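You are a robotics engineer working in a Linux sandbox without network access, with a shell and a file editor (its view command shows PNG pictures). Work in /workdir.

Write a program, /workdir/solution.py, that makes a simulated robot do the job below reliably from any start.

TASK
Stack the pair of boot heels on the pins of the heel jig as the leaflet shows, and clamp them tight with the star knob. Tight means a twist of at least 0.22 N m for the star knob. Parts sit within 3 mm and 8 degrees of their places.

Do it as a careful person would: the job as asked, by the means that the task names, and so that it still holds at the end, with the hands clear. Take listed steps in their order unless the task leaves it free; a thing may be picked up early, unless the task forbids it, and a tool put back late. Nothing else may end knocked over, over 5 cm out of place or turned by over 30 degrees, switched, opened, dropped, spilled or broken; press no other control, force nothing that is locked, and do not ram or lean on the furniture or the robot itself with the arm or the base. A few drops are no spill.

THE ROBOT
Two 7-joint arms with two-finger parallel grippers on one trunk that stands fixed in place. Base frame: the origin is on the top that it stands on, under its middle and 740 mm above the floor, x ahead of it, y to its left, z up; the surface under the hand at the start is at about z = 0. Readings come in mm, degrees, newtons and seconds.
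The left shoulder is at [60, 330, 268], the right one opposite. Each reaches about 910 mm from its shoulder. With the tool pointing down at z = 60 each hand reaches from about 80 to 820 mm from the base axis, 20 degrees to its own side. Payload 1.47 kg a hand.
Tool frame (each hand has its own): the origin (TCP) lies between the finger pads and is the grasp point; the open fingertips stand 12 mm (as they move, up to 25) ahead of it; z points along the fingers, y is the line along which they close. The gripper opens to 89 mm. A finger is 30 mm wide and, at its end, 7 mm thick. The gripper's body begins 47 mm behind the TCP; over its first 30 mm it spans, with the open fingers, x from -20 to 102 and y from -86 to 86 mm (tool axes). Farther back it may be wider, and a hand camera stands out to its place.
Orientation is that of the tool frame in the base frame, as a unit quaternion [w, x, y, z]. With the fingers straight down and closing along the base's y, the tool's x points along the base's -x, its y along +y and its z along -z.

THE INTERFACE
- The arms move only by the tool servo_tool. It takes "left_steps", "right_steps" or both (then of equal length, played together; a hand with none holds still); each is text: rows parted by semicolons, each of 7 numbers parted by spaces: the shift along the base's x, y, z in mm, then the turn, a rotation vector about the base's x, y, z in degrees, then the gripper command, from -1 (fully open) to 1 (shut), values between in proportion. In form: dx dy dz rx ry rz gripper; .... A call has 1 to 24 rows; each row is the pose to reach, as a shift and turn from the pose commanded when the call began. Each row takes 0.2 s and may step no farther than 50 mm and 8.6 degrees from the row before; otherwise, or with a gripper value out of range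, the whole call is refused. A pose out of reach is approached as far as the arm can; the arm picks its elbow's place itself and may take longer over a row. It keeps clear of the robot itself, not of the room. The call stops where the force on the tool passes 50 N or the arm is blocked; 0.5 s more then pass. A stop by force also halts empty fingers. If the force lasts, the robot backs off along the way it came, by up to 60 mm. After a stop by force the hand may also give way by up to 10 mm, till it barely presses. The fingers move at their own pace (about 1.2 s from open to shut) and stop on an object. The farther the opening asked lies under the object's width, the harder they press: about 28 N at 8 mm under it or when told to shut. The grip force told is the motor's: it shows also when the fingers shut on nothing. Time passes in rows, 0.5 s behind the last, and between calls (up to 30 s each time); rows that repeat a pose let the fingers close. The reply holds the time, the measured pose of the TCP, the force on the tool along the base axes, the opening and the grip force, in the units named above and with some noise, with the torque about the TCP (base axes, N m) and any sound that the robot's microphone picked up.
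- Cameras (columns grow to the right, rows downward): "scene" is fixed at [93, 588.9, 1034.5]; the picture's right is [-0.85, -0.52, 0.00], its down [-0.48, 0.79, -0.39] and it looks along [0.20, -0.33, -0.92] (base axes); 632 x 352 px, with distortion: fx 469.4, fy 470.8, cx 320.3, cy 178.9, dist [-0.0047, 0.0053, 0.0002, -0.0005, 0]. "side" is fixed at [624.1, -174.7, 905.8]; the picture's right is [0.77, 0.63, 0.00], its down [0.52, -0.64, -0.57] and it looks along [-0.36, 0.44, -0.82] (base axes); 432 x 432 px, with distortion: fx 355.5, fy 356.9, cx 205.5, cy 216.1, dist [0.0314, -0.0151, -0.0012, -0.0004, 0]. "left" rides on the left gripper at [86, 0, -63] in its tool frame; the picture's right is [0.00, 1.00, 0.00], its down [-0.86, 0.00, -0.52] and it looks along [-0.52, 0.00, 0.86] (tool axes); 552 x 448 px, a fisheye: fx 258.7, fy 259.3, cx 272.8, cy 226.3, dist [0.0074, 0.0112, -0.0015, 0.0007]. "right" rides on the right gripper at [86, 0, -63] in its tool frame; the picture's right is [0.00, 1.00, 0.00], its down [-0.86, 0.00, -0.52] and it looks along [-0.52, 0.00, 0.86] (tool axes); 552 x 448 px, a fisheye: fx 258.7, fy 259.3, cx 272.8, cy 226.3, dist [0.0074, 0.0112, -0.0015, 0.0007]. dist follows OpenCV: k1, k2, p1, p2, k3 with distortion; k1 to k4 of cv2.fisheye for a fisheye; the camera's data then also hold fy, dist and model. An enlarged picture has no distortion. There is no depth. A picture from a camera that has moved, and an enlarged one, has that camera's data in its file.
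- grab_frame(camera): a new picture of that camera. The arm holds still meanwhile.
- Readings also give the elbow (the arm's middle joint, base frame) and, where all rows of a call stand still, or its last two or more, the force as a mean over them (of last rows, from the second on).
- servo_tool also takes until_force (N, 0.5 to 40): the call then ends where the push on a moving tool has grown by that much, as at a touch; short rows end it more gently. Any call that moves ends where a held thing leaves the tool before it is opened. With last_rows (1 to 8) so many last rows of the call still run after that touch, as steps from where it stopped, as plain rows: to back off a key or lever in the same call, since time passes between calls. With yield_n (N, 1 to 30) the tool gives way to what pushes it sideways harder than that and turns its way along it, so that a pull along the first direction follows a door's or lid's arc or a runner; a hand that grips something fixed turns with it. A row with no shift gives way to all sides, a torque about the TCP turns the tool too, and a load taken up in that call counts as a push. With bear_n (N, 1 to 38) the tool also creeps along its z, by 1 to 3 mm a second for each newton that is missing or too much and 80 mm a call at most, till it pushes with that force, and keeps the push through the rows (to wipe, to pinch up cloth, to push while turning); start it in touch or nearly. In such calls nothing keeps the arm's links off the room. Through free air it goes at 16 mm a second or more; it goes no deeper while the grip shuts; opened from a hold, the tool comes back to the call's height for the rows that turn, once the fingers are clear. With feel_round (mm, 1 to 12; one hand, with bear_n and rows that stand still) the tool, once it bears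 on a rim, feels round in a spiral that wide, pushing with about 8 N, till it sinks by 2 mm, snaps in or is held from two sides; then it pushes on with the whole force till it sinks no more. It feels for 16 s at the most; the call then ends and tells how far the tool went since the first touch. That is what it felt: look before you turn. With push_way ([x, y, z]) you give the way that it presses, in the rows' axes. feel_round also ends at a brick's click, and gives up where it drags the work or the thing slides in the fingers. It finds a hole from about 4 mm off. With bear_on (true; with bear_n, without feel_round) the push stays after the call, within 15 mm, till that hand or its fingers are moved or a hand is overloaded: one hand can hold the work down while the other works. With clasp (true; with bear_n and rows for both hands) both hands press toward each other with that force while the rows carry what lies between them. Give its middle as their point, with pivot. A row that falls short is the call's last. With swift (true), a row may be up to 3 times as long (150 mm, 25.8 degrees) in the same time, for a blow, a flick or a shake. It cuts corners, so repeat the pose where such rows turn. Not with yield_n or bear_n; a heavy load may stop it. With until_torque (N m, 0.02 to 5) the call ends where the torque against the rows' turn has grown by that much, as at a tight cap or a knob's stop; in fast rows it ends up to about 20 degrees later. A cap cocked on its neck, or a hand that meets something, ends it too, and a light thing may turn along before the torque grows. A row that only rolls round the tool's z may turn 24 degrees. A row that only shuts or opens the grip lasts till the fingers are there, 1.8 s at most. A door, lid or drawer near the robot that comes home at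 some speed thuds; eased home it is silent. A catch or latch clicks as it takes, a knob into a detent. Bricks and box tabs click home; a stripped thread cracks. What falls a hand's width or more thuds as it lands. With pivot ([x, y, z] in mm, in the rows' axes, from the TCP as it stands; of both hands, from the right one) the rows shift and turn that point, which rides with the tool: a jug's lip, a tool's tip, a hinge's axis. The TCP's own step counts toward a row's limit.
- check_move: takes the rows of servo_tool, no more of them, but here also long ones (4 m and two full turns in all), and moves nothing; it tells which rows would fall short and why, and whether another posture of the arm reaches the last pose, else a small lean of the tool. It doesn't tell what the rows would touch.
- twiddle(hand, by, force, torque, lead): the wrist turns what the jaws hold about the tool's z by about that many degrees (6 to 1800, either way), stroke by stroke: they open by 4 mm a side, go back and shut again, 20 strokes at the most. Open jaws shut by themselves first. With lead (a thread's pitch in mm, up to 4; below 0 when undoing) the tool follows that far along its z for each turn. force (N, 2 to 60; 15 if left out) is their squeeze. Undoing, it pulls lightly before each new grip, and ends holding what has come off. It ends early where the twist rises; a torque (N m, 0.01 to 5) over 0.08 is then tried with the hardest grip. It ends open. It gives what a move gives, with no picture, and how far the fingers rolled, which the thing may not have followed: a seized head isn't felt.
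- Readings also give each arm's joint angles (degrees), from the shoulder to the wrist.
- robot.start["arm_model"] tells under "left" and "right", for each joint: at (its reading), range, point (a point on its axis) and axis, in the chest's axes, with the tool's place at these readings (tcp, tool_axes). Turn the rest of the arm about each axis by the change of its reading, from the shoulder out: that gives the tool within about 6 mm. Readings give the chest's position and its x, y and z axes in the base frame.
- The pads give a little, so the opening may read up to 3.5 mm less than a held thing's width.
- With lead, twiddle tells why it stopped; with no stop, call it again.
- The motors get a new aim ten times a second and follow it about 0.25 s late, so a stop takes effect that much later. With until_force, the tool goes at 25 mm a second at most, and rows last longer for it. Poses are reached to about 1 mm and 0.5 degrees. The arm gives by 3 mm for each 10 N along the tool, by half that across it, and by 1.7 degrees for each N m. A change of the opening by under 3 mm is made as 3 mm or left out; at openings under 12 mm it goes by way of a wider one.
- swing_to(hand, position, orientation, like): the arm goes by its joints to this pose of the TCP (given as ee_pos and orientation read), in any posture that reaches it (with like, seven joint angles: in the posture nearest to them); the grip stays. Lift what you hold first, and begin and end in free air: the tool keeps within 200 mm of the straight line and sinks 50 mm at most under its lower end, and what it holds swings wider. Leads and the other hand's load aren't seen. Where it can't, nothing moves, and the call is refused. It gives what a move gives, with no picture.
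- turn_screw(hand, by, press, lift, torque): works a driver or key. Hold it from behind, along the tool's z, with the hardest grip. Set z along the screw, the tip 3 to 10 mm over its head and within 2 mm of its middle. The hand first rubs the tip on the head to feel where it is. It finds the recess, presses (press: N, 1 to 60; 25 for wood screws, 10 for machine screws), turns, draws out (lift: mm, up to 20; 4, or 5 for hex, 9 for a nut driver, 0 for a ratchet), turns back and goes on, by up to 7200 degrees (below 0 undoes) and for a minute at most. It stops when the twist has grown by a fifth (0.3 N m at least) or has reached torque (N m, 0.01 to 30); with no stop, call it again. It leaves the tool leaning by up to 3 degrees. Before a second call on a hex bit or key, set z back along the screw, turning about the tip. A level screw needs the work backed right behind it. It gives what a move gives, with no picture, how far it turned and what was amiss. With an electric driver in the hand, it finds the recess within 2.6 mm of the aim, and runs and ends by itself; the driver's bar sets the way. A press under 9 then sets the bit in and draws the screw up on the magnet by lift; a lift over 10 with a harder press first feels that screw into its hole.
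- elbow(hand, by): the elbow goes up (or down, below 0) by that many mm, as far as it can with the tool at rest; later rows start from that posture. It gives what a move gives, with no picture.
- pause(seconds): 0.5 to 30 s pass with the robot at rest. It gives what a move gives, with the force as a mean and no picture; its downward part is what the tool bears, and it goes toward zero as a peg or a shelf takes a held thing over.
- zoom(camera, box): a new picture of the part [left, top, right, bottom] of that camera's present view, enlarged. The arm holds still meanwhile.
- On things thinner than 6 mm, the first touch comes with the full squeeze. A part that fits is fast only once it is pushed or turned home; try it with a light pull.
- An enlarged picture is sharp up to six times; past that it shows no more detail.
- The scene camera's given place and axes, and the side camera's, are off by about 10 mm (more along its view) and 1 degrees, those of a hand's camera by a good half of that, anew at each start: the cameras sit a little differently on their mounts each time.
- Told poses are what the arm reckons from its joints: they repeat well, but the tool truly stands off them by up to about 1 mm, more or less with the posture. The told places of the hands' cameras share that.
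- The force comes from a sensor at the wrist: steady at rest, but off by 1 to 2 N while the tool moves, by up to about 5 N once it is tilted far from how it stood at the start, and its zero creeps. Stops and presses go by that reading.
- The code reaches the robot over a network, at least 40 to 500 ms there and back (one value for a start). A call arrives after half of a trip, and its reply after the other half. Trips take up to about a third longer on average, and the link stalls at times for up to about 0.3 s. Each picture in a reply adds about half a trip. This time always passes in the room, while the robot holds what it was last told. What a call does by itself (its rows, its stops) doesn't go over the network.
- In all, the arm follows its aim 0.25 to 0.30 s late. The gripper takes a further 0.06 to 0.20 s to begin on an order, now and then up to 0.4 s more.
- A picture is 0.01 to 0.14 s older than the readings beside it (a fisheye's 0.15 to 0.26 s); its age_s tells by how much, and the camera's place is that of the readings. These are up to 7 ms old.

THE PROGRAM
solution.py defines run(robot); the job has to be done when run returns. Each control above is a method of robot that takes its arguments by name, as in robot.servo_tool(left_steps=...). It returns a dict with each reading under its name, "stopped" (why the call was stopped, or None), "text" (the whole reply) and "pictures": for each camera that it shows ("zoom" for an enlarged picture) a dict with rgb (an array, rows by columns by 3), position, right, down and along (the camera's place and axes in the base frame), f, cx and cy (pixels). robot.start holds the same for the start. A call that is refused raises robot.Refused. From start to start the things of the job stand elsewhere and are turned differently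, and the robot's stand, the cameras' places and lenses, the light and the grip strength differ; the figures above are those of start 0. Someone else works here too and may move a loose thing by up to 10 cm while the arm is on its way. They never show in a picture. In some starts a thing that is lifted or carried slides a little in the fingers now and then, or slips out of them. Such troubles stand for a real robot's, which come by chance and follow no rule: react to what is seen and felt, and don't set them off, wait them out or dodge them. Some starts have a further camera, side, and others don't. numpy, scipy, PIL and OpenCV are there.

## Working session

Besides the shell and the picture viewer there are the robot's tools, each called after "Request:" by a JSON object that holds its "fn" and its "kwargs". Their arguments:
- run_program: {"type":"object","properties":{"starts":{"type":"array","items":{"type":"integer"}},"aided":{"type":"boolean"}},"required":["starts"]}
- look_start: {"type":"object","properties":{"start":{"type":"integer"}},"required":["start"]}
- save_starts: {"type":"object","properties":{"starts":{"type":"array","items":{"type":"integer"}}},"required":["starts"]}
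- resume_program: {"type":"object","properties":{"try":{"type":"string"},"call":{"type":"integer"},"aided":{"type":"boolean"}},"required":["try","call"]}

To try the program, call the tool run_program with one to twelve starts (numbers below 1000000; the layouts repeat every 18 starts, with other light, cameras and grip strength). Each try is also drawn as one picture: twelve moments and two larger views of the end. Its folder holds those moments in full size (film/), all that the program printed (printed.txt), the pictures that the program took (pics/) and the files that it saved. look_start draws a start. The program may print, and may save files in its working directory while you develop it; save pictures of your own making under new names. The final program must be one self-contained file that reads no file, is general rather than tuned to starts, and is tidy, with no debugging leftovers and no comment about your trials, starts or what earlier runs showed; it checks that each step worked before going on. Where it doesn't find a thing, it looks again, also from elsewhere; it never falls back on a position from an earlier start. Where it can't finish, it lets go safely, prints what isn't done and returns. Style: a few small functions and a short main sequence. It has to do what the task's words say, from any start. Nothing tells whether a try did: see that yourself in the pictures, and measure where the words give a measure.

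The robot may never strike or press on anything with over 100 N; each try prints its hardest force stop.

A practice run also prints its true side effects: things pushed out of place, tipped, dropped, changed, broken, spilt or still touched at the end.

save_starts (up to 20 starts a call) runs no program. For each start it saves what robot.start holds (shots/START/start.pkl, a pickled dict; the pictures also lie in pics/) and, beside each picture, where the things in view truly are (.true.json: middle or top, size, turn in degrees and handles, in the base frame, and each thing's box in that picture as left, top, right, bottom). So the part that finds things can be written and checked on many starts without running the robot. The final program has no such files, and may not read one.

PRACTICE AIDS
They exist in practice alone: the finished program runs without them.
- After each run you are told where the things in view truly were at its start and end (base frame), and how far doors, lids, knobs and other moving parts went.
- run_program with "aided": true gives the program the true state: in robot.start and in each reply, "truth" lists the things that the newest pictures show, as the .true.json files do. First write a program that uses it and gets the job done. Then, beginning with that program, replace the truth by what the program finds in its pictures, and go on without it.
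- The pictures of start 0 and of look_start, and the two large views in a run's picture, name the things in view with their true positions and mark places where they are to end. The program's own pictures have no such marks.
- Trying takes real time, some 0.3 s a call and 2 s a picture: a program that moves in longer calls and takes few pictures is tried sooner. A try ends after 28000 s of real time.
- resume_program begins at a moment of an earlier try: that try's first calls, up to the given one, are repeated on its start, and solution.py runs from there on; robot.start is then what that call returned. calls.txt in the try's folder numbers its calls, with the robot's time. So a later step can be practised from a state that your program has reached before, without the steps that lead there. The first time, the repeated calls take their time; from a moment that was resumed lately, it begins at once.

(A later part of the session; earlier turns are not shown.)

```bash
cd /workdir && cat mk.sh && cat src/p1.py src/p2.py
```

```text
cd /workdir; cat src/p[1-9].py ${1:+src/$1.py} ${2:+src/$2.py} > solution.py && python -c "import ast;ast.parse(open('solution.py').read())"
"""Stack two boot heels on the heel jig and clamp them with the star knob.

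Lengths are in mm, angles in degrees. A pose is a 4 x 4 matrix in the base frame.
A part's own frame lies in the middle of its underside.
"""
from collections import namedtuple
from contextlib import suppress
from dataclasses import dataclass
from itertools import combinations

import cv2
import numpy as np
from scipy import fft
from scipy.ndimage import gaussian_filter1d, maximum_filter
from scipy.optimize import least_squares
from scipy.spatial.transform import Rotation


class Trouble(Exception):
    """A step went wrong."""


# ---------------------------------------------------------------- poses

def turn(rotation_vector):
    return Rotation.from_rotvec(rotation_vector, degrees=True).as_matrix()


def turn_between(a, b):
    """The rotation vector, in base axes, that takes pose a's axes to pose b's."""
    return Rotation.from_matrix(b[:3, :3] @ a[:3, :3].T).as_rotvec(degrees=True)


def frame(position, axes):
    pose = np.eye(4)
    pose[:3, :3], pose[:3, 3] = axes, position
    return pose


def at(x=0.0, y=0.0, z=0.0, yaw=0.0, pitch=0.0):
    return frame([x, y, z], turn([0, 0, yaw]) @ turn([0, pitch, 0]))


def pointing_down(x, y, z, heading, tilt=0.0):
    """A pose of the tool. The hand's camera stands out towards the heading, and a tilt leans it that way."""
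    return at(x, y, z, heading, tilt) @ np.diag([1.0, -1, -1, 1])


def nudged(pose, step):
    """The pose after a shift and a turn (six numbers) along its own axes."""
    return pose @ frame(step[:3], turn(step[3:6]))


def at_height(pose, z):
    return at(z=z - pose[2, 3]) @ pose


def levelled(pose, z):
    return at(pose[0, 3], pose[1, 3], z, yaw_of(pose))


def carry(pose, points):
    return np.asarray(points, float) @ pose[:3, :3].T + pose[:3, 3]


def yaw_of(pose):
    return np.degrees(np.arctan2(pose[1, 0], pose[0, 0]))


def lean_of(pose):
    return np.degrees(np.arccos(min(1.0, abs(pose[2, 2]))))


def apart(a, b):
    """The level distance between two poses."""
    return np.linalg.norm(a[:2, 3] - b[:2, 3])


def wrap(angle, period=360.0):
    return (angle + period / 2) % period - period / 2


# ---------------------------------------------------------------- shapes

def contour(corners, spacing=1.5):
    """Evenly spaced points round a polygon, with their outward normals (rows: x, y, nx, ny)."""
    corners = np.vstack([corners, corners[:1]])
    sides = np.diff(corners, axis=0)
    lengths = np.linalg.norm(sides, axis=1)
    run = np.r_[0, np.cumsum(lengths)]
    along = np.arange(spacing / 2, run[-1], spacing)
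    k = np.searchsorted(run, along) - 1
    way = sides[k] / lengths[k, None]
    return np.c_[corners[k] + way * (along - run[k])[:, None], way[:, 1], -way[:, 0]]


def arc(x, y, radius, start=0, end=357, count=120):
    angle = np.radians(np.linspace(start, end, count))
    return np.c_[x + radius * np.cos(angle), y + radius * np.sin(angle)]


def heel_rim(half):
    """A heel's outline: round at the back, its straight breast towards +x."""
    breast = [[29, 1 - half], [31, 3 - half], [31, half - 3], [29, half - 1]]
    return contour(np.vstack([arc(-3, 0, half, 90, 270), breast]))


def bores(*circles):
    return np.vstack([np.zeros((0, 4))] + [contour(arc(*c), 1.0) for c in circles])


@dataclass(frozen=True, eq=False)
class Part:
    name: str
    rim: np.ndarray       # the outline of its top face
    holes: np.ndarray
    height: float
    wall: float           # how far its side reaches down from the top face
    rest: float           # the height of its underside where it is laid out
    symmetry: float       # it looks the same after this turn
    colour: tuple         # ranges of log(red / green), log(green / blue) and log(light) against the table
    width: float = 0.0    # between the fingers
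    grip_x: float = 0.0   # where along its x the fingers take it
    grip_z: float = 0.0   # how far down they reach


def lift(name, half, height, colour):
    """A layer of the heel. It is taken close to its breast, where the fingers pass the jig's stud."""
    return Part(name, heel_rim(half), bores((-14, 0, 2.9), (14, 0, 2.9)), height, height, 21, 360, colour,
                width=2 * half - 1, grip_x=22.5, grip_z=-4)


ANY, GREY = (-9, 9), (-0.13, 0.13)
LIFTS = (lift("rubber top piece", 26.5, 7, (GREY, GREY, (-9, -0.55))),
         lift("dark leather lift", 27.0, 6, ((0.26, 0.6), (0.05, 0.5), (-9, -0.1))),
         lift("pale leather lift", 27.5, 6, ((0.06, 0.26), (0.18, 0.55), (-0.6, 9))),
         lift("fibre seat lift", 28.0, 6, ((0.6, 1.6), (-0.1, 0.5), ANY)))
PLATE = Part("press plate", contour(np.array([[78, -26], [78, 26], [-78, 26], [-78, -26]]), 2.5),
             bores((0, 0, 4.8), *[(x, y, 3.6) for x in (-43, 43) for y in (-14, 14)]),
             8, 8, 14, 180, ((-1, -0.12), (-1, -0.12), ANY), width=52, grip_z=0)
SPACER = Part("brass spacer", contour(arc(0, 0, 12), 1.0), bores((0, 0, 4.5)),
              10, 10, 0, 30, ((-0.1, 0.45), (0.2, 2), ANY), width=24, grip_z=1.5)
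KNOB = Part("star knob", contour(arc(0, 0, 20.4 + 2.6 * np.cos(np.radians(np.arange(120) * 18))), 1.0),
            bores(), 27, 13, 0, 60, (GREY, GREY, ANY), width=40.5, grip_z=11)

HEEL_Y = {"right": -43.0, "left": 43.0}
JIG_TOP, PIN_TOP, STUD_TOP = 12.0, 43.0, 67.5
PRINT = Part("printed heel outline", heel_rim(29.45), bores(), 0, 0, JIG_TOP, 360, (GREY, GREY, ANY))
JIG = Part("heel jig", np.vstack([PRINT.rim + [0, y, 0, 0] for y in HEEL_Y.values()]), bores(),
           0, 0, JIG_TOP, 360, (GREY, GREY, (-0.6, 9)))


# ---------------------------------------------------------------- seeing

Sighting = namedtuple("Sighting", "score pose view")


class View:
    """A picture and the camera that took it. mount corrects the camera's told place."""

    def __init__(self, picture, mount=np.zeros(6), tool=None, opening=None):
        self.lens, self.mount, self.tool, self.opening = picture, mount, tool, opening
        self.told = frame(picture["position"], np.c_[picture["right"], picture["down"], picture["along"]])
        self.image = np.log(picture["rgb"].astype(np.float32) + 6)

    @property
    def eye(self):
        return nudged(self.told, self.mount)[:3, 3]

    def pixels(self, points, mount=None):
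        camera, lens = nudged(self.told, self.mount if mount is None else mount), self.lens
        local = (points - camera[:3, 3]) @ camera[:3, :3]
        ray = local[..., :2] / np.maximum(local[..., 2:], 1e-3)
        r = np.linalg.norm(ray, axis=-1, keepdims=True) + 1e-9
        if lens.get("model") == "fisheye":
            angle = np.arctan(r)
            ray = ray * angle * np.polyval([*lens["dist"][::-1], 1], angle ** 2) / r
        elif "dist" in lens:
            ray = ray * np.polyval([*lens["dist"][1::-1], 1], np.minimum(r, 1.2) ** 2)
        return ray * [lens["f"], lens.get("fy", lens["f"])] + [lens["cx"] - 0.5, lens["cy"] - 0.5]

    def shows(self, points):
        """Which points lie in the picture and clear of the fingers."""
        pixel = self.pixels(points)
        inside = ((pixel > 3) & (pixel < np.array(self.image.shape[1::-1]) - 4)).all(-1)
        if self.lens.get("model") == "fisheye":
            inside &= np.linalg.norm(pixel - [self.lens["cx"], self.lens["cy"]], axis=-1) < 1.05 * self.lens["f"]
        if self.tool is not None:
            covered = np.zeros(self.image.shape[:2], np.uint8)
            for box in finger_boxes(self.opening, margin=1.0):
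                corners = self.pixels(carry(self.tool, box)).clip(-9999, 9999)
                cv2.fillConvexPoly(covered, cv2.convexHull(corners.round().astype(np.int32)), 1)
            inside &= sample(covered, pixel) == 0
        return inside


def fingertip(opening):
    """How far the fingertips stand ahead of the TCP; they swing on links."""
    return np.sqrt(54 ** 2 - (opening / 2 - 9.5) ** 2) - 28.8


def finger_boxes(opening, margin):
    """The corners of each finger's pad and knuckle in the tool frame."""
    tip, face = fingertip(opening), opening / 2
    spans = [((face - margin, face + 9 + margin), (tip - 45, tip + margin)),
             ((face + 3, face + 15 + margin), (tip - 45, tip - 7)),
             ((face - 3, face + 45), (tip - 75, tip - 40))]
    return [[[x, sign * y, z] for x in (-15 - margin, 15 + margin) for y in ys for z in zs]
            for sign in (-1, 1) for ys, zs in spans]


def sample(image, pixels):
    grid = pixels.reshape(-1, pixels.shape[-2], 2).astype(np.float32)
    values = cv2.remap(image, grid, None, cv2.INTER_LINEAR, borderMode=cv2.BORDER_REPLICATE)
    return values.reshape(pixels.shape[:-1] + image.shape[2:])


def edge_field(image, blur):
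    """The edges' directions as doubled angles, of length near one where an edge is clear."""
    smooth = cv2.GaussianBlur(image, (0, 0), 0.8)
    gx, gy = (cv2.Sobel(smooth, cv2.CV_32F, *order, scale=1 / 8) for order in ((1, 0), (0, 1)))
    field = np.dstack([(gx * gx - gy * gy).mean(2), (2 * gx * gy).mean(2), (gx * gx + gy * gy).mean(2)])
    field = field[..., :2] / (field[..., 2:] + 0.025 ** 2)
    return cv2.GaussianBlur(field, (0, 0), blur)


def doubled(normals):
    x, y = normals[..., 0], normals[..., 1]
    return np.stack([x * x - y * y, 2 * x * y], -1)


def colour_of(logs):
    return np.concatenate([-np.diff(logs, axis=-1), logs.mean(-1, keepdims=True)], -1)


def table_colour(view):
    """The commonest colour among the picture's lighter pixels."""
    colours = colour_of(view.image[::4, ::4].reshape(-1, 3))
    colours = colours[colours[:, 2] > np.percentile(colours[:, 2], 35)]
    grey = np.median(colours, 0)
    for width in (0.12, 0.08, 0.05):
        grey = np.median(colours[np.linalg.norm(colours[:, :2] - grey[:2], axis=1) < width], 0)
    return grey


def has_colour(view, part, pose, grey):
    """Whether most of the part's top face has its colour."""
    inside = np.hstack([part.rim[:, :2] - part.rim[:, 2:] * depth for depth in (3, 5.5)]).reshape(-1, 2)
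    colours = colour_of(sample(view.image, view.pixels(carry(pose, np.c_[inside, [part.height] * len(inside)]))))
    sectors = np.array([np.median(sector, 0) for sector in np.array_split(colours - grey, 6)])
    low, high = np.array(part.colour).T
    return ((low < sectors) & (sectors < high)).all(1).sum() >= 4


def spot(view, part, z, area, cell=2.0):
    """Where the part's shape and colour show, lying flat at height z in area (x0, y0, x1, y1)."""
    xs, ys = np.arange(area[0], area[2], cell), np.arange(area[1], area[3], cell)
    ground = np.dstack([*np.meshgrid(xs, ys), np.full((len(ys), len(xs)), z + part.height)])
    field = edge_field(sample(view.image, view.pixels(ground)), 0.7) * view.shows(ground)[..., None]
    radius = np.linalg.norm(part.rim[:, :2], axis=1).max() / cell
    size = [fft.next_fast_len(n + int(radius) + 2) for n in field.shape[:2]]
    spectrum = fft.fft2((field @ [1, 1j]).astype(np.complex64), size)
    yaws, scores = np.arange(0, part.symmetry, min(15, 90 / radius)), []
    edges = np.vstack([part.rim, part.holes, part.holes]) if part is SPACER else part.rim
    for yaw in yaws:
        axes = turn([0, 0, yaw])[:2, :2]
        cells = (edges[:, :2] @ axes.T / cell).round().astype(int)
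        kernel = np.zeros(size, np.complex64)
        np.add.at(kernel, (cells[:, 1], cells[:, 0]), doubled(edges[:, 2:] @ axes.T) @ [1, 1j] / len(cells))
        scores.append(fft.ifft2(spectrum * fft.fft2(kernel).conj()).real[:len(ys), :len(xs)].copy())
    best, which, grey = np.max(scores, 0), np.argmax(scores, 0), table_colour(view)
    peaks = np.argwhere((best == maximum_filter(best, int(min(radius, 30 / cell)))) & (best > 0.35))
    found = [Sighting(best[r, c], at(xs[c], ys[r], z, yaws[which[r, c]]), view) for r, c in peaks]
    return sorted((s for s in found if has_colour(view, part, s.pose, grey)), key=lambda s: -s.score)


def visible_edges(view, pieces, pose):
    """Points and directions, in the pose's frame, along the edges of pieces (part, offset) that show."""
    points, ways, printed = [], [], []
    for part, offset in pieces:
        eye = carry(np.linalg.inv(pose @ offset), view.eye)
        sight = eye - np.c_[part.rim[:, :2], np.full(len(part.rim), part.height)]
        facing = (sight[:, :2] * part.rim[:, 2:]).sum(1) / sight[:, 2] * part.wall > 1.5
        for curve, z in ((part.rim, part.height), (part.holes, part.height),
                         (part.rim[facing], part.height - part.wall)):
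            points.append(carry(offset, np.c_[curve[:, :2], np.full(len(curve), z)]))
            ways.append(np.c_[-curve[:, 3], curve[:, 2], np.zeros(len(curve))] @ offset[:3, :3].T)
            printed += [part.wall == 0] * len(curve)
    points, ways = np.vstack(points), np.vstack(ways)
    keep = view.shows(carry(pose, points))
    if keep.sum() < 20:
        raise Trouble(f"the {pieces[0][0].name} is out of view")
    return points[keep], ways[keep], np.array(printed)[keep]


def project_edges(view, pose, points, ways):
    """The edge points' pixels, their normals in the picture, and the pixels to a millimetre."""
    pixel = view.pixels(carry(pose, points))
    way = view.pixels(carry(pose, points + 0.1 * ways)) - pixel
    normal = way[:, ::-1] * [1, -1] / (np.linalg.norm(way, axis=1, keepdims=True) + 1e-9)
    return pixel, normal, 10 * np.percentile(np.linalg.norm(way, axis=1), 80)


def shifts(x, y, z=0.0, step=1.5, z_step=1.5):
    """A grid of poses, shifted by up to x, y and z either way."""
    grid = np.meshgrid(*(np.arange(-(r // s), r // s + 1) * s for r, s in ((x, step), (y, step), (z, z_step))))
    poses = np.tile(np.eye(4), (grid[0].size, 1, 1))
    poses[:, :3, 3] = np.reshape(grid, (3, -1)).T
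    return poses


def best_pose(view, pieces, pose, trials):
    """Of the trials (poses near to pose), the one at which the pieces' edges fall best on the picture's."""
    points, ways, _ = visible_edges(view, pieces, pose)
    _, normal, scale = project_edges(view, pose, points, ways)
    shrink = min(1.0, 1.5 / scale)
    field = edge_field(cv2.resize(view.image, None, fx=shrink, fy=shrink, interpolation=cv2.INTER_AREA), 1.0)
    pixels = view.pixels(points[::2] @ trials[:, :3, :3].transpose(0, 2, 1) + trials[:, None, :3, 3])
    return trials[np.argmax((sample(field, (pixels + 0.5) * shrink - 0.5) * doubled(normal[::2])).sum((1, 2)))]


def match_edges(view, pieces, pose, reach):
    """For each edge point, the pixel of the clearest edge (or printed line) within reach of it."""
    points, ways, printed = visible_edges(view, pieces, pose)
    pixel, normal, scale = project_edges(view, pose, points, ways)
    span = reach * scale + 1
    steps = np.arange(-span - 5, span + 5, 0.5)
    across = pixel[:, None] + steps[:, None] * normal[:, None]
    along = (normal[:, ::-1] * [1, -1])[:, None]
    profile = np.mean([sample(view.image, across + k * along) for k in (-2, -1, 0, 1, 2)], 0)
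    width = max(1.6, 0.6 * scale)
    strength = np.where(printed[:, None], gaussian_filter1d(profile.mean(2), width, order=2) * width,
                        np.linalg.norm(gaussian_filter1d(profile, 2.4, axis=1, order=1), axis=2))
    peak = np.where(abs(steps) <= span, strength * np.exp(-0.5 * (steps / span) ** 2), -1).argmax(1)
    before, top, after = (strength[np.arange(len(peak)), peak + k] for k in (-1, 0, 1))
    offset = steps[peak] + 0.25 * (after - before) / np.maximum(2 * top - before - after, 1e-6)
    clear = (top >= before) & (top >= after) & (top > 0.004)
    return points, pixel + (offset * clear)[:, None] * normal, normal * (clear / scale)[:, None]


def misfit(view, pose, match, mount=None):
    points, pixel, normal = match
    return ((view.pixels(carry(pose, points), mount) - pixel) * normal).sum(1)


def fit(view, pieces, pose, doubt, reaches=(2.5, 1.5, 1.0, 0.6)):
    """Draw the pieces onto the picture's edges. doubt: how far each of the pose's six numbers may be off.

    The score of the sighting is the share of the edges that were met."""
    doubt, step = np.array(doubt, float), np.zeros(6)
    for reach in reaches:
        match = match_edges(view, pieces, nudged(pose, step * doubt), reach)
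        step = least_squares(lambda s: np.r_[misfit(view, nudged(pose, s * doubt), match), 0.3 * s], step,
                             loss=robust(len(match[0]), reach / 4), max_nfev=12).x
    pose = nudged(pose, step * doubt)
    match = match_edges(view, pieces, pose, 1.5)
    met = (abs(misfit(view, pose, match)) < 0.4) & match[2].any(1)
    return Sighting(met.mean(), pose, view)


def robust(count, width):
    """A loss that forgives outliers among the first count residuals and is square for the rest."""
    def loss(z):
        soft = np.where(np.arange(len(z)) < count, 1 / width ** 2, 1e-9)
        u = 1 + z * soft
        return np.array([np.log1p(z * soft) / soft, 1 / u, -soft / u ** 2])
    return loss


def alone(part):
    return [(part, np.eye(4))]
```

```bash
cd /workdir && cat src/p3.py src/p4.py
```

```text
# ---------------------------------------------------------------- moving

FULL_OPENING = 88.9
CRUISE = 118.0    # the TCP's height on the way: what it holds then clears the stud


def gap(a, b):
    """How far two poses of the tool differ; a degree counts as 2 mm."""
    return max(np.linalg.norm(a[:3, 3] - b[:3, 3]), 2 * np.linalg.norm(turn_between(a, b)))


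class Hand:
    """An arm with its gripper and its camera."""

    def __init__(self, robot, side):
        self.robot, self.side = robot, side
        self.shoulder = np.add(robot.start["arm_model"][side]["point"][0], robot.start["chest position"])
        self.mount = np.zeros(6)    # the camera's error, found by calibrate
        self.jig = None             # the jig's pose as this arm reckons it
        self.fence = np.inf         # beyond this x stands the leaflet: there the hand only goes to and fro
        self.grip = -1.0
        self.read(robot.start)
        self.first_view = View(robot.start["pictures"][side], self.mount, self.pose, self.opening)

    def read(self, reply):
        w, x, y, z = reply[f"{self.side}_orientation"]
        self.pose = frame(reply[f"{self.side}_ee_pos"], Rotation.from_quat([x, y, z, w]).as_matrix())
        self.opening = reply[f"{self.side}_grip_width"]
        self.moment = np.array(reply[f"{self.side}_moment"])
        return reply

    def look(self, points=None):
        """The camera's whole picture, or an enlarged one round the points."""
        if points is None:
            picture = self.robot.grab_frame(camera=self.side)["pictures"][self.side]
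        else:
            pixels = self.first_view.pixels(carry(self.first_view.tool @ np.linalg.inv(self.pose), points))
            size = np.array(self.first_view.image.shape[1::-1])
            half = np.clip(np.ptp(pixels, axis=0).max() / 2, 46, size.min() / 2 - 1)
            middle = np.clip((pixels.min(0) + pixels.max(0)) / 2, half, size - half)
            box = [int(v) for v in (*(middle - half), *(middle + half))]
            picture = self.robot.zoom(camera=self.side, box=box)["pictures"]["zoom"]
        return View(picture, self.mount, self.pose, self.opening)

    def bearing(self, pose):
        x, y = pose[:2, 3] - self.shoulder[:2]
        return np.degrees(np.arctan2(y, x))

    def radius(self, pose):
        return np.linalg.norm(pose[:2, 3] - self.shoulder[:2])

    def roll(self, pose):
        """How far the wrist's last joint stands from the middle of its range at this pose."""
        return wrap(yaw_of(pose) - self.bearing(pose))

    def kept_within(self, pose, nearest, farthest=np.inf):
        radius = self.radius(pose)
        return at(*(pose[:2, 3] - self.shoulder[:2]) * (np.clip(radius, nearest, farthest) / radius - 1)) @ pose

    def reaches(self, pose):
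        """Whether the arm, neither folded up nor stretched, takes this pose."""
        line = carry(pose, [0, 0, -247]) - self.shoulder
        along = line @ pose[:3, 2]
        return 150 < np.hypot(along, np.sqrt(line @ line - along ** 2) - 76) < 630 and abs(self.roll(pose)) < 160

    def route(self, start, goal, step=40.0):
        """Poses on the straight way, but round the shoulder, and turning the way that the wrist can."""
        spin = self.roll(goal) - self.roll(start) + self.bearing(goal) - self.bearing(start)
        lean, shift = turn_between(at(yaw=spin) @ start, goal), goal[:3, 3] - start[:3, 3]
        count = int(max(np.linalg.norm(shift) / step, (abs(spin) + np.linalg.norm(lean)) / 7.5)) + 1
        nearest = min(230, self.radius(start), self.radius(goal))
        return [self.kept_within(frame(start[:3, 3] + t * shift, turn(t * lean) @ turn([0, 0, t * spin])
                                       @ start[:3, :3]), nearest) for t in np.arange(1, count + 1) / count]

    def rows(self, poses):
        steps = [(*(pose[:3, 3] - self.pose[:3, 3]), *turn_between(self.pose, pose), self.grip) for pose in poses]
        return {f"{self.side}_steps": ";".join(" ".join(f"{v:.3f}" for v in step) for step in steps)}

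    def play(self, poses, **options):
        """Go through the poses; tells why the arm stopped, if it did."""
        return self.read(self.robot.servo_tool(**self.rows(poses), **options))["stopped"]

    def go(self, goal, within=2.0):
        """Move through free air."""
        for _ in range(4):
            if gap(self.pose, goal) < within:
                return
            poses = self.route(self.pose, goal, step=32)[:22]
            stopped = self.play(poses + poses[-1:])
            if stopped:
                raise Trouble(f"the {self.side} arm stopped: {stopped}")
        if gap(self.pose, goal) > 2:
            raise Trouble(f"the {self.side} arm fell short")

    def feel(self, goal, force):
        """Move slowly till the goal or a touch; tells how much of the way is left."""
        self.play(self.route(self.pose, goal, step=4)[:24], until_force=force)
        return np.linalg.norm(self.pose[:3, 3] - goal[:3, 3])

    def set_opening(self, opening):
        self.grip = float(np.clip(1 - 2 * opening / FULL_OPENING, -1, 1))
        self.play([self.pose] * 2)

    def waypoints(self, goal):
        """Up, back behind the fence, across, and forward to above the goal."""
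        up, over = (at_height(pose, max(pose[2, 3], CRUISE)) for pose in (self.pose, goal))
        return [up, *(at(x=min(0, self.fence - pose[0, 3])) @ pose for pose in (up, over)), over]

    def swing(self, goal):
        """Go by the joints to a posture with the elbow up; straight moves let it drift out to the walls."""
        mirror = 1 if self.side == "right" else -1
        like = [mirror * self.bearing(goal) - 12, 0, 12, 130, 0, 60, -mirror * self.roll(goal)]
        x, y, z, w = Rotation.from_matrix(goal[:3, :3]).as_quat().tolist()
        with suppress(self.robot.Refused):
            reply = self.robot.swing_to(hand=self.side, position=goal[:3, 3].tolist(), orientation=[w, x, y, z],
                                        like=[float(angle) for angle in like])
            if self.read(reply)["stopped"]:
                raise Trouble(f"the {self.side} arm stopped: {reply['stopped']}")

    def travel(self, goal):
        """Go to above the goal; in straight lines if the hand holds something."""
        up, back, across, over = self.waypoints(goal)
        self.go(up)
        self.go(back)
        if self.grip < 1 and gap(self.pose, across) > 30:
            self.swing(across)
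        self.go(across)
        self.go(over)

    def can_get_to(self, goal):
        stops = [self.pose, *self.waypoints(goal), goal]
        poses = [pose for a, b in zip(stops, stops[1:]) if gap(a, b) > 2 for pose in self.route(a, b)[::-4][::-1]]
        return "short" not in self.robot.check_move(**self.rows(poses[-24:] or [goal]))["text"]

    def view_from(self, pose, points=None):
        """Take a picture from as near to the pose as the arm gets with ease."""
        self.travel(self.kept_within(pose, 250, 76 + np.sqrt(610 ** 2 - (pose[2, 3] - 21) ** 2)))
        return self.look(points)

    def park(self):
        """Get out of the other arm's way."""
        self.travel(pointing_down(self.shoulder[0] + 300, self.shoulder[1], 520, self.roll(self.pose)))


# ---------------------------------------------------------------- finding things

SURVEY = {"right": ((-330, -90), (-330, 90), (-100, 90), (130, 90), (160, -60)),
          "left": ((330, 90), (400, 10), (330, -50))}    # the hand's y and heading for each picture


class Bench:
    """The hands, and what is known of the work."""

    def __init__(self, robot):
        self.hands = [Hand(robot, "right"), Hand(robot, "left")]
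        self.views = {"right": [], "left": []}
        self.surveys = {"right": 0, "left": 0}
        self.jig = None
        self.placed = []    # (part, its pose in the jig's frame)

    def uppermost(self):
        """What shows on the jig: the plate, or else each heel's top layer or printed outline."""
        tops = {}
        for part, seat in [(PRINT, at(0, y, JIG_TOP)) for y in HEEL_Y.values()] + self.placed:
            if part is PLATE:
                return [(part, seat)]
            tops[round(seat[1, 3])] = (part, seat)
        return list(tops.values())


def take(bench, hand):
    """Make this hand the one at work."""
    for other in bench.hands:
        if other is not hand:
            other.park()
    if hand.jig is None and bench.jig is not None:
        calibrate(hand, bench.uppermost(), bench.jig)


def survey(bench, hand):
    """Take pictures over the hand's part of the table, each time from other places."""
    take(bench, hand)
    x = (330, 280, 380)[bench.surveys[hand.side] % 3]
    bench.surveys[hand.side] += 1
    bench.views[hand.side] = [hand.view_from(pointing_down(x, y, 290, heading)) for y, heading in SURVEY[hand.side]]


def sightings(views, part):
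    return sorted((s for view in views
                   for s in spot(view, part, part.rest, (40, view.eye[1] - 400, 620, view.eye[1] + 400))[:6]),
                  key=lambda s: -s.score)


def crossing(a, b, part):
    """The part's pose where the lines of sight of two sightings cross, and by how much they miss."""
    eyes = np.array([a.view.eye, b.view.eye])
    rays = np.array([carry(s.pose, [0, 0, part.height]) for s in (a, b)]) - eyes
    ends = eyes + rays * np.linalg.lstsq(np.c_[rays[0], -rays[1]], eyes[1] - eyes[0], rcond=None)[0][:, None]
    x, y, z = ends.mean(0)
    return at(x, y, z - part.height, yaw_of(a.pose)), np.linalg.norm(ends[0] - ends[1])


def candidates(views, part):
    """The places at which two views agree that the part lies, the surest first."""
    agreed = []
    for a, b in combinations(sightings(views, part), 2):
        if (apart(a.pose, b.pose) < 50 and np.linalg.norm(a.view.eye - b.view.eye) > 70
                and abs(wrap(yaw_of(a.pose) - yaw_of(b.pose), part.symmetry)) < 16):
            pose, miss = crossing(a, b, part)
            if miss < 6 and -14 < pose[2, 3] < 48:
                laid_out = -13 < pose[2, 3] - part.rest < 9
                agreed.append(Sighting((a.score + b.score) / 2 + 0.15 * laid_out, a.pose if laid_out else pose, a.view))
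    agreed.sort(key=lambda s: -s.score)
    return [s for k, s in enumerate(agreed) if all(apart(s.pose, t.pose) > 20 for t in agreed[:k])]


def extent(pieces, pose, margin):
    """Points round the pieces, to frame a picture."""
    return np.vstack([carry(pose @ offset, np.c_[part.rim[:, :2] + margin * part.rim[:, 2:], [z] * len(part.rim)])
                      for part, offset in pieces for z in (0, part.height)])


def calibrate(hand, pieces, jig):
    """Find the camera's error and the jig's pose together, from views of the jig all round."""
    seen, trials = [], np.vstack([shifts(24, 24) @ at(yaw=yaw) for yaw in (-3, 0, 3)])
    for x, y, z, heading in ((0, 0, 280, 0), (0, -30, 150, 80), (0, 55, 125, 0), (0, -55, 125, 0), (0, 30, 150, -60)):
        view = hand.view_from(jig @ pointing_down(x, y, z, heading), extent(pieces, jig, 25))
        seen.append(fit(view, pieces, best_pose(view, pieces, jig, jig @ trials), (5, 5, 5, 1, 1, 2)))
        if seen[-1].score < 0.4:
            raise Trouble("the heel jig does not show clearly")
        jig = levelled(seen[0].pose, 0)
    matches = [match_edges(s.view, pieces, s.pose, 0.6) for s in seen]

    def misfits(v):
        edges = [misfit(s.view, jig @ at(v[6], v[7], yaw=v[8]), m, v[:6]) for s, m in zip(seen, matches)]
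        return np.concatenate([*edges, v[:6] * [0.05, 0.05, 0.05, 0.4, 0.4, 0.4]])

    found = least_squares(misfits, np.zeros(9)).x
    found = least_squares(misfits, found, loss=robust(sum(len(m[0]) for m in matches), 0.15))
    if np.median(abs(found.fun)) > 0.3:
        raise Trouble("the views of the heel jig do not agree")
    hand.mount[:], hand.jig = found.x[:6], jig @ at(*found.x[6:8], yaw=found.x[8])


def find_jig(bench):
    hand = bench.hands[0]
    for _ in range(3):
        survey(bench, hand)
        for sighting in sightings(bench.views[hand.side], JIG)[:3]:
            try:
                calibrate(hand, bench.uppermost(), levelled(sighting.pose, 0))
            except Trouble:
                continue
            bench.jig = hand.jig
            for each in bench.hands:
                each.fence = bench.jig[0, 3] + 100
            return
    raise Trouble("the heel jig was not found")


def find(bench, part, seat, rejected):
    """The part's likeliest place. A heel's layers come from the board on that heel's side."""
    taken = [bench.jig @ pose for other, pose in bench.placed if other is part]
    for attempt in range(6):
        sure = attempt < 2
        for seen in candidates(sum(bench.views.values(), []), part):
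            own_side = (seen.pose[1, 3] - bench.jig[1, 3]) * seat[1, 3] >= 0 or seen.pose[2, 3] != part.rest
            if (seen.score > (0.72 if sure else 0.5) and (own_side or not sure)
                    and all(apart(seen.pose, pose) > 15 for pose in taken + rejected)):
                return seen
        if all(bench.views.values()):
            bench.views = {side: [] for side in bench.views}
        survey(bench, next(hand for hand in bench.hands if not bench.views[hand.side]))
    raise Trouble(f"the {part.name} was not found")


def examine(hand, part, pose, reach):
    """The part's exact pose from an enlarged picture, if it lies within reach of this one."""
    view = hand.look(extent(alone(part), pose, reach + 4))
    trials = np.vstack([pose @ shifts(reach, reach, reach, z_step=6) @ at(yaw=yaw) for yaw in (-4, 0, 4)])
    seen = fit(view, alone(part), best_pose(view, alone(part), pose, trials), (3, 3, 4, 3, 3, 3))
    return seen if seen.score > 0.55 else None
```

```bash
cd /workdir && cat src/p5.py src/dbg.py && cat runs/013_start4/dbg.txt && ls runs/013_start4
```

```text
# ---------------------------------------------------------------- choosing a grip

Plan = namedtuple("Plan", "cost hand hold seat")    # hold: the tool's pose in the part's frame


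def holds(part, pose):
    """The ways to take the part: every heading that suits it, upright or tilted."""
    depth = part.grip_z if abs(pose[2, 3] - part.rest) < 3 else max(part.grip_z, 1.0)
    return [pointing_down(part.grip_x, 0, depth + 15 * np.sin(np.radians(tilt)), heading, tilt)
            @ at(z=-fingertip(part.width))
            for heading in np.arange(0, 360, min(part.symmetry, 180)) for tilt in (0, 6, 12, 17, 21)]


def clears_stud(tool, part):
    """Whether the fingers, at this pose in the jig's frame, can let go without touching the stud."""
    stud = carry(np.linalg.inv(tool), [[0, 0, z] for z in np.linspace(JIG_TOP, STUD_TOP, 12)])
    boxes = np.array(finger_boxes(part.width + 6, margin=0))
    outside = np.maximum(boxes.min(1) - stud[:, None], stud[:, None] - boxes.max(1)).clip(0)
    return np.linalg.norm(outside, axis=-1).min() > 4.5


def crowding(seen, part, hold):
    """The share of the room beside the part, where the fingers go, that shows edges of other things."""
    view = seen.view
    edges = np.linalg.norm(edge_field(view.image, 1.0), axis=2)
    outline = view.pixels(extent(alone(part), seen.pose, 5))
    cv2.fillConvexPoly(edges, cv2.convexHull(outline.round().astype(np.int32)), 0)
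    room = [[x, side * (part.width / 2 + y), 5] for x in range(-18, 19, 3) for y in range(0, 25, 3) for side in (-1, 1)]
    return (sample(edges, view.pixels(carry(seen.pose @ levelled(hold, 0), room))) > 0.5).mean()


def overhang(tool, part):
    """How far the hand reaches towards the leaflet, which leans back."""
    camera = [[108, y, -64] for y in (-25, 25)]
    points = carry(tool, np.vstack([*finger_boxes(part.width + 12, margin=0), camera]))
    return (points[:, 0] - 0.55 * points[:, 2]).max()


def plans(bench, part, seen, seat, failed):
    """All the ways to bring the part to its seat, the best first."""
    found = []
    for hold in holds(part, seen.pose):
        tool = seen.pose @ hold
        seats = [seat @ at(yaw=yaw) for yaw in np.arange(0, 360, part.symmetry)]
        seats = [pose for pose in seats if clears_stud(pose @ hold, part)]
        cost = (lean_of(hold) * (1 if part in LIFTS else 3) + max(0, overhang(tool, part) - bench.jig[0, 3] - 150)
                + 100 * sum(abs(wrap(yaw_of(tool) - yaw_of(other), 180)) < 20 for other in failed))
        cost += 20 * (abs(yaw_of(hold)) > 90) if part in LIFTS else 200 * crowding(seen, part, hold)
        for hand in bench.hands:
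            usable = [pose for pose in seats if hand.reaches(bench.jig @ pose @ hold)]
            if usable and hand.reaches(tool) and hand.reaches(at_height(tool, CRUISE)):
                best = min(usable, key=lambda pose: abs(hand.roll(bench.jig @ pose @ hold)))
                roll = abs(hand.roll(tool)) + abs(hand.roll(bench.jig @ best @ hold))
                found.append(Plan(cost + roll / 60 + 19 * (hand.side == "left"), hand, hold, best))
    return sorted(found, key=lambda plan: plan.cost)


def choose(bench, part, seen, seat, failed):
    for plan in plans(bench, part, seen, seat, failed):
        take(bench, plan.hand)
        if plan.hand.can_get_to(seen.pose @ plan.hold):
            return plan
    raise Trouble(f"the {part.name} is out of reach")


# ---------------------------------------------------------------- taking and placing

def grasp(hand, part, pose, hold):
    """Close the fingers on the part and lift it; gives its pose in the tool's frame."""
    hand.go(at(z=part.height + 10 - hold[2, 3] + fingertip(part.width)) @ pose @ hold)
    seen = examine(hand, part, pose, 3)
    if seen is None:
        raise Trouble(f"the {part.name} has been moved")
    pose = seen.pose if lean_of(seen.pose) > 4 else levelled(seen.pose, seen.pose[2, 3])
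    if abs(pose[2, 3] - part.rest) < 3:
        pose = fit(seen.view, alone(part), at_height(pose, part.rest), (3, 3, 0, 0, 0, 3)).pose
    tool = pose @ hold
    hand.go(at_height(tool, hand.pose[2, 3]), within=0.6)
    if hand.feel(tool, force=6) > 2:
        raise Trouble(f"something is in the way beside the {part.name}")
    hand.set_opening(0)
    if abs(hand.opening - part.width) > 4:
        raise Trouble(f"the fingers missed the {part.name}")
    held = np.linalg.inv(hand.pose) @ pose
    held[1, 3] = 0
    return held


def look_in_hand(hand, part, held):
    """The part's pose in the tool's frame; it may have slid."""
    view, tips = hand.look(extent(alone(part), hand.pose @ held, 12)), at(z=fingertip(part.width) - 6)
    trials = np.vstack([hand.pose @ tips @ shifts(9, 0, 6) @ at(pitch=pitch) @ np.linalg.inv(tips) @ held
                        for pitch in range(-24, 25, 3)])
    seen = fit(view, alone(part), best_pose(view, alone(part), hand.pose @ held, trials), (3, 3, 3, 4, 4, 2))
    if seen.score < 0.5:
        raise Trouble(f"the {part.name} does not show between the fingers")
    return np.linalg.inv(hand.pose) @ seen.pose


def lowered(part, held, pose):
    """The tool's pose that sets the part down at pose, or as low as the fingertips allow."""
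    tool = pose @ np.linalg.inv(held)
    tips = carry(tool, [[x, 0, fingertip(part.width)] for x in (-15, 15)])[:, 2].min()
    return at(z=max(0, pose[2, 3] + 0.6 - tips)) @ tool


def thread_on(hand, part, held, seat):
    """Lower the part over the pins or the stud, down to its seat."""
    seat = hand.jig @ seat
    entry = PIN_TOP if part in LIFTS else STUD_TOP
    hand.travel(seat @ np.linalg.inv(held))
    for _ in range(4):
        hand.go(at_height(seat, entry + 12) @ np.linalg.inv(held))
        held = look_in_hand(hand, part, held)
        hand.go(at_height(seat, entry + 3) @ np.linalg.inv(held), within=0.3)
        if hand.feel(lowered(part, held, seat), force=8) < 2:
            return held
    raise Trouble(f"the {part.name} does not go down")


def let_go(hand, part):
    hand.set_opening(part.width + 6)
    hand.go(at_height(hand.pose, CRUISE))


def fetch(bench, part, seat):
    """Find the part and pick it up."""
    rejected, failed = [], []
    for _ in range(6):
        seen = find(bench, part, seat, rejected)
        plan = choose(bench, part, seen, seat, failed)
        hand = plan.hand
        hand.travel(seen.pose @ plan.hold)
        hand.set_opening(part.width + 12)
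        close = examine(hand, part, seen.pose, 12)
        if close is None:
            rejected.append(seen.pose)
            bench.views[hand.side] = []
            continue
        pose = levelled(close.pose, close.pose[2, 3])
        hand.go(at_height(pose @ plan.hold, CRUISE))
        return plan, grasp(hand, part, pose, plan.hold)
    raise Trouble(f"the {part.name} could not be picked up")


def stack(bench, part, seat):
    plan, held = fetch(bench, part, seat)
    thread_on(plan.hand, part, held, plan.seat)
    let_go(plan.hand, part)
    seen = examine(plan.hand, part, plan.hand.jig @ plan.seat, 3)
    bench.placed.append((part, plan.seat))


def run(robot):
    bench = Bench(robot)
    find_jig(bench)
    z = JIG_TOP
    for part in LIFTS:
        for y in HEEL_Y.values():
            stack(bench, part, at(0, y, z))
        z += part.height
    stack(bench, PLATE, at(0, 0, z, yaw=90))
    stack(bench, SPACER, at(0, 0, z + PLATE.height))
    plan, held = fetch(bench, KNOB, at(0, 0, z + PLATE.height + SPACER.height))
    plan.hand.travel(plan.hand.jig @ plan.seat @ np.linalg.inv(held))
    look_in_hand(plan.hand, KNOB, held)


# ---- debugging hooks
import pickle, traceback, io
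np.set_printoptions(precision=2, suppress=True, linewidth=220)
_LOG, _OUT, _T = [], open('dbg.txt', 'w'), [0.0, 0]
def _p(*a):
    print('%3d %5.0f' % (_T[1], _T[0]), *a, file=_OUT, flush=True)
def _d(a, b):
    d = np.linalg.inv(a) @ b
    return np.r_[d[:3, 3], Rotation.from_matrix(d[:3, :3]).as_rotvec(degrees=True)]
def _wrap(name, after):
    f = globals()[name]
    def g(*a, **k):
        try:
            r = f(*a, **k)
        except Trouble as t:
            _p('  !!', name, t); raise
        after(r, *a, **k); return r
    globals()[name] = g
def _fit(r, view, pieces, pose, doubt, **k):
    im = np.ascontiguousarray(view.lens['rgb'][:, :, ::-1]); pts = visible_edges(view, pieces, r.pose)[0]
    for q in view.pixels(carry(r.pose, pts)): cv2.circle(im, (int(q[0] * 4), int(q[1] * 4)), 3, (0, 255, 0), -1, cv2.LINE_AA, 2)
    cv2.putText(im, '%d %s %.2f' % (_T[1], pieces[0][0].name[:6], r.score), (4, 30), 0, 1, (0, 255, 255), 2)
    cv2.imwrite('fit_%03d.jpg' % _T[1], im)
    _LOG.append((_T[1], pieces[0][0].name, dict(view.lens, rgb=cv2.imencode('.png', view.lens['rgb'])[1]), view.mount.copy(), view.tool, view.opening, pose, r.pose, r.score))
    _T.append(r.score)
_wrap('fit', _fit)
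_wrap('calibrate', lambda r, h, *a: _p('cal', h.side, h.mount, h.jig[:2, 3], round(yaw_of(h.jig), 2)))
_wrap('survey', lambda r, b, h: _p('survey', h.side))
_wrap('find', lambda r, b, part, *a: _p('FIND', part.name, '%.2f' % r.score, r.pose[:3, 3], round(yaw_of(r.pose))))
_wrap('choose', lambda r, b, part, seen, *a: _p('  plan', r.hand.side, 'cost %.0f' % r.cost, 'head', round(yaw_of(seen.pose @ r.hold)), 'tilt', round(lean_of(r.hold)), 'seat', round(yaw_of(r.seat @ r.hold))))
_wrap('examine', lambda r, h, part, pose, reach: _p('  exam %.2f' % _T[-1], *((r.pose[:3, 3], _d(pose, r.pose)) if r else ['NONE'])))
_wrap('grasp', lambda r, h, *a: _p('  grasp w', h.opening))
_wrap('look_in_hand', lambda r, h, part, held: _p('  inhand %.2f' % _T[-1], _d(held, r), 'w', h.opening))
_feel, _read = Hand.feel, Hand.read
def _rd(self, reply):
    self.last = reply; _T[0] = reply['time_s']
    if reply['stopped']: _p('    stopped:', reply['stopped'][:150])
    for k in reply:
        if 'sound' in k or 'heard' in k: _p('    ', k, reply[k])
    return _read(self, reply)
def _fl(self, goal, *a, **k):
    r = _feel(self, goal, *a, **k); _p('  feel left', self.pose[:3, 3] - goal[:3, 3], 'F', np.array(self.last[self.side + '_ft_force'])); return r
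Hand.read, Hand.feel = _rd, _fl
_run = run
class _Count:
    def __init__(s, r): s._r = r
    def __getattr__(s, n):
        f = getattr(s._r, n)
        if n in ('start', 'Refused'): return f
        def g(**k):
            _T[1] += 1
            try: return f(**k)
            except s._r.Refused as e:
                _p('    refused', n, str(e)[:200]); raise
        return g
def run(robot):
    try:
        _run(_Count(robot))
    except Exception:
        _p(traceback.format_exc()); print(traceback.format_exc()[-300:])
    pickle.dump(_LOG, open('fits.pkl', 'wb'))
 11    24 survey right
 21    41 cal right [  3.88   4.35 -10.99   0.1    0.51  -0.21] [267.24 -59.34] -0.02
 21    41 FIND rubber top piece 1.04 [ 254.   -320.95   21.  ] -3
 22    41   plan right cost 7 head -3 tilt 6 seat 0
 25    49   exam 0.97 [ 253.79 -319.54   20.56] [-0.29  1.4  -0.44 -0.08 -0.1  -2.31]
 28    52   exam 0.96 [ 253.66 -319.35   20.51] [-0.15  0.18 -0.05 -0.11 -0.18 -0.02]
 33    61   feel left [ 0.61 -0.46 -0.46] F [-0.2 -0.2 -0.1]
 34    63   grasp w 50.4
 38    68   inhand 0.97 [-4.71  1.29 -2.97 -0.47  1.08  0.48] w 50.4
 43    76     stopped: stopped in row 4 (right hand): the force on the tool changed by as much as was asked; the commanded pose now lies on the row's line, as far along as t
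 43    76   feel left [ 0.1  -0.18 27.69] F [-0.1 -0.9  1.2]
 45    78   inhand 0.97 [-0.69  0.28 -0.57  0.09  1.1   0.25] w 50.4
 50    85     stopped: stopped in row 4 (right hand): the force on the tool changed by as much as was asked; the commanded pose now lies on the row's line, as far along as t
 50    85   feel left [ 0.3   0.2  27.53] F [-0.2  0.2 -0.4]
 52    87   inhand 0.94 [ 1.73 -0.04  1.46 -0.14  0.31 -0.08] w 50.4
 57    94     stopped: stopped in row 3 (right hand): the force on the tool changed by as much as was asked; the commanded pose now lies on the row's line, as far along as t
 57    94   feel left [ 0.15  0.28 28.31] F [-0.1 -0.8  0.7]
 59    96   inhand 0.95 [-1.37  0.08 -1.08  0.24  0.91  0.04] w 50.4
 64   103     stopped: stopped in row 4 (right hand): the force on the tool changed by as much as was asked; the commanded pose now lies on the row's line, as far along as t
 64   103   feel left [ 0.78  0.87 27.68] F [-0.2  0.2 -0.2]
 64   103 Traceback (most recent call last):
  File "solution.py", line 883, in run
    _run(_Count(robot))
    ~~~~^^^^^^^^^^^^^^^
  File "solution.py", line 817, in run
    stack(bench, part, at(0, y, z))
    ~~~~~^^^^^^^^^^^^^^^^^^^^^^^^^^
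  File "solution.py", line 805, in stack
    thread_on(plan.hand, part, held, plan.seat)
    ~~~~~~~~~^^^^^^^^^^^^^^^^^^^^^^^^^^^^^^^^^^
  File "solution.py", line 775, in thread_on
    raise Trouble(f"the {part.name} does not go down")
<run_path>.Trouble: the rubber top piece does not go down

calls.txt
dbg.txt
film
film.png
fit_013.jpg
fit_015.jpg
fit_017.jpg
fit_019.jpg
fit_021.jpg
fit_025.jpg
fit_028.jpg
fit_038.jpg
fit_045.jpg
fit_052.jpg
fit_059.jpg
fits.pkl
pics
printed.txt
solution.py
```

```bash
cd /workdir && cat mont.py && cd runs/013_start4 && python ../../mont.py ../../v/a.png 3 n 480 fit_025.jpg fit_028.jpg fit_038.jpg fit_045.jpg fit_052.jpg fit_059.jpg; cat calls.txt | cut -c1-160 | sed -n 24,48p
```

```text
import sys,cv2,numpy as np
def mont(files,out,cols=3,rot=False,h=None):
    ims=[cv2.imread(f) if isinstance(f,str) else f for f in files]
    if rot: ims=[i[::-1,::-1] for i in ims]
    if h: ims=[cv2.resize(i,(int(i.shape[1]*h/i.shape[0]),h),interpolation=cv2.INTER_AREA if h<i.shape[0] else cv2.INTER_CUBIC) for i in ims]
    H=max(i.shape[0] for i in ims);W=max(i.shape[1] for i in ims)
    rows=(len(ims)+cols-1)//cols
    M=np.zeros((rows*H,cols*W,3),np.uint8)
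    for k,i in enumerate(ims):
        M[k//cols*H:k//cols*H+i.shape[0],k%cols*W:k%cols*W+i.shape[1]]=i
        if isinstance(files[k],str): cv2.putText(M,files[k].split('/')[-1][:-4],(k%cols*W+3,k//cols*H+14),0,0.5,(0,255,255),1)
    cv2.imwrite(out,M)
if __name__=='__main__':
    mont(sys.argv[5:],sys.argv[1],int(sys.argv[2]),sys.argv[3]=='r',int(sys.argv[4]) or None)
24 48.7 s servo_tool
25 49.1 s zoom
26 50.8 s servo_tool
27 52.3 s servo_tool
28 52.7 s zoom
29 54.3 s servo_tool
30 55.7 s servo_tool
31 57.1 s servo_tool
32 58.5 s servo_tool
33 60.6 s servo_tool
34 62.6 s servo_tool
35 64.3 s servo_tool
36 66.9 s servo_tool
37 68.5 s servo_tool
38 68.9 s zoom
39 70.5 s servo_tool
40 71.8 s servo_tool
41 73.2 s servo_tool
42 74.6 s servo_tool
43 76.2 s servo_tool
44 77.5 s servo_tool
45 78.0 s zoom
46 79.6 s servo_tool
47 80.9 s servo_tool
48 82.3 s servo_tool
```

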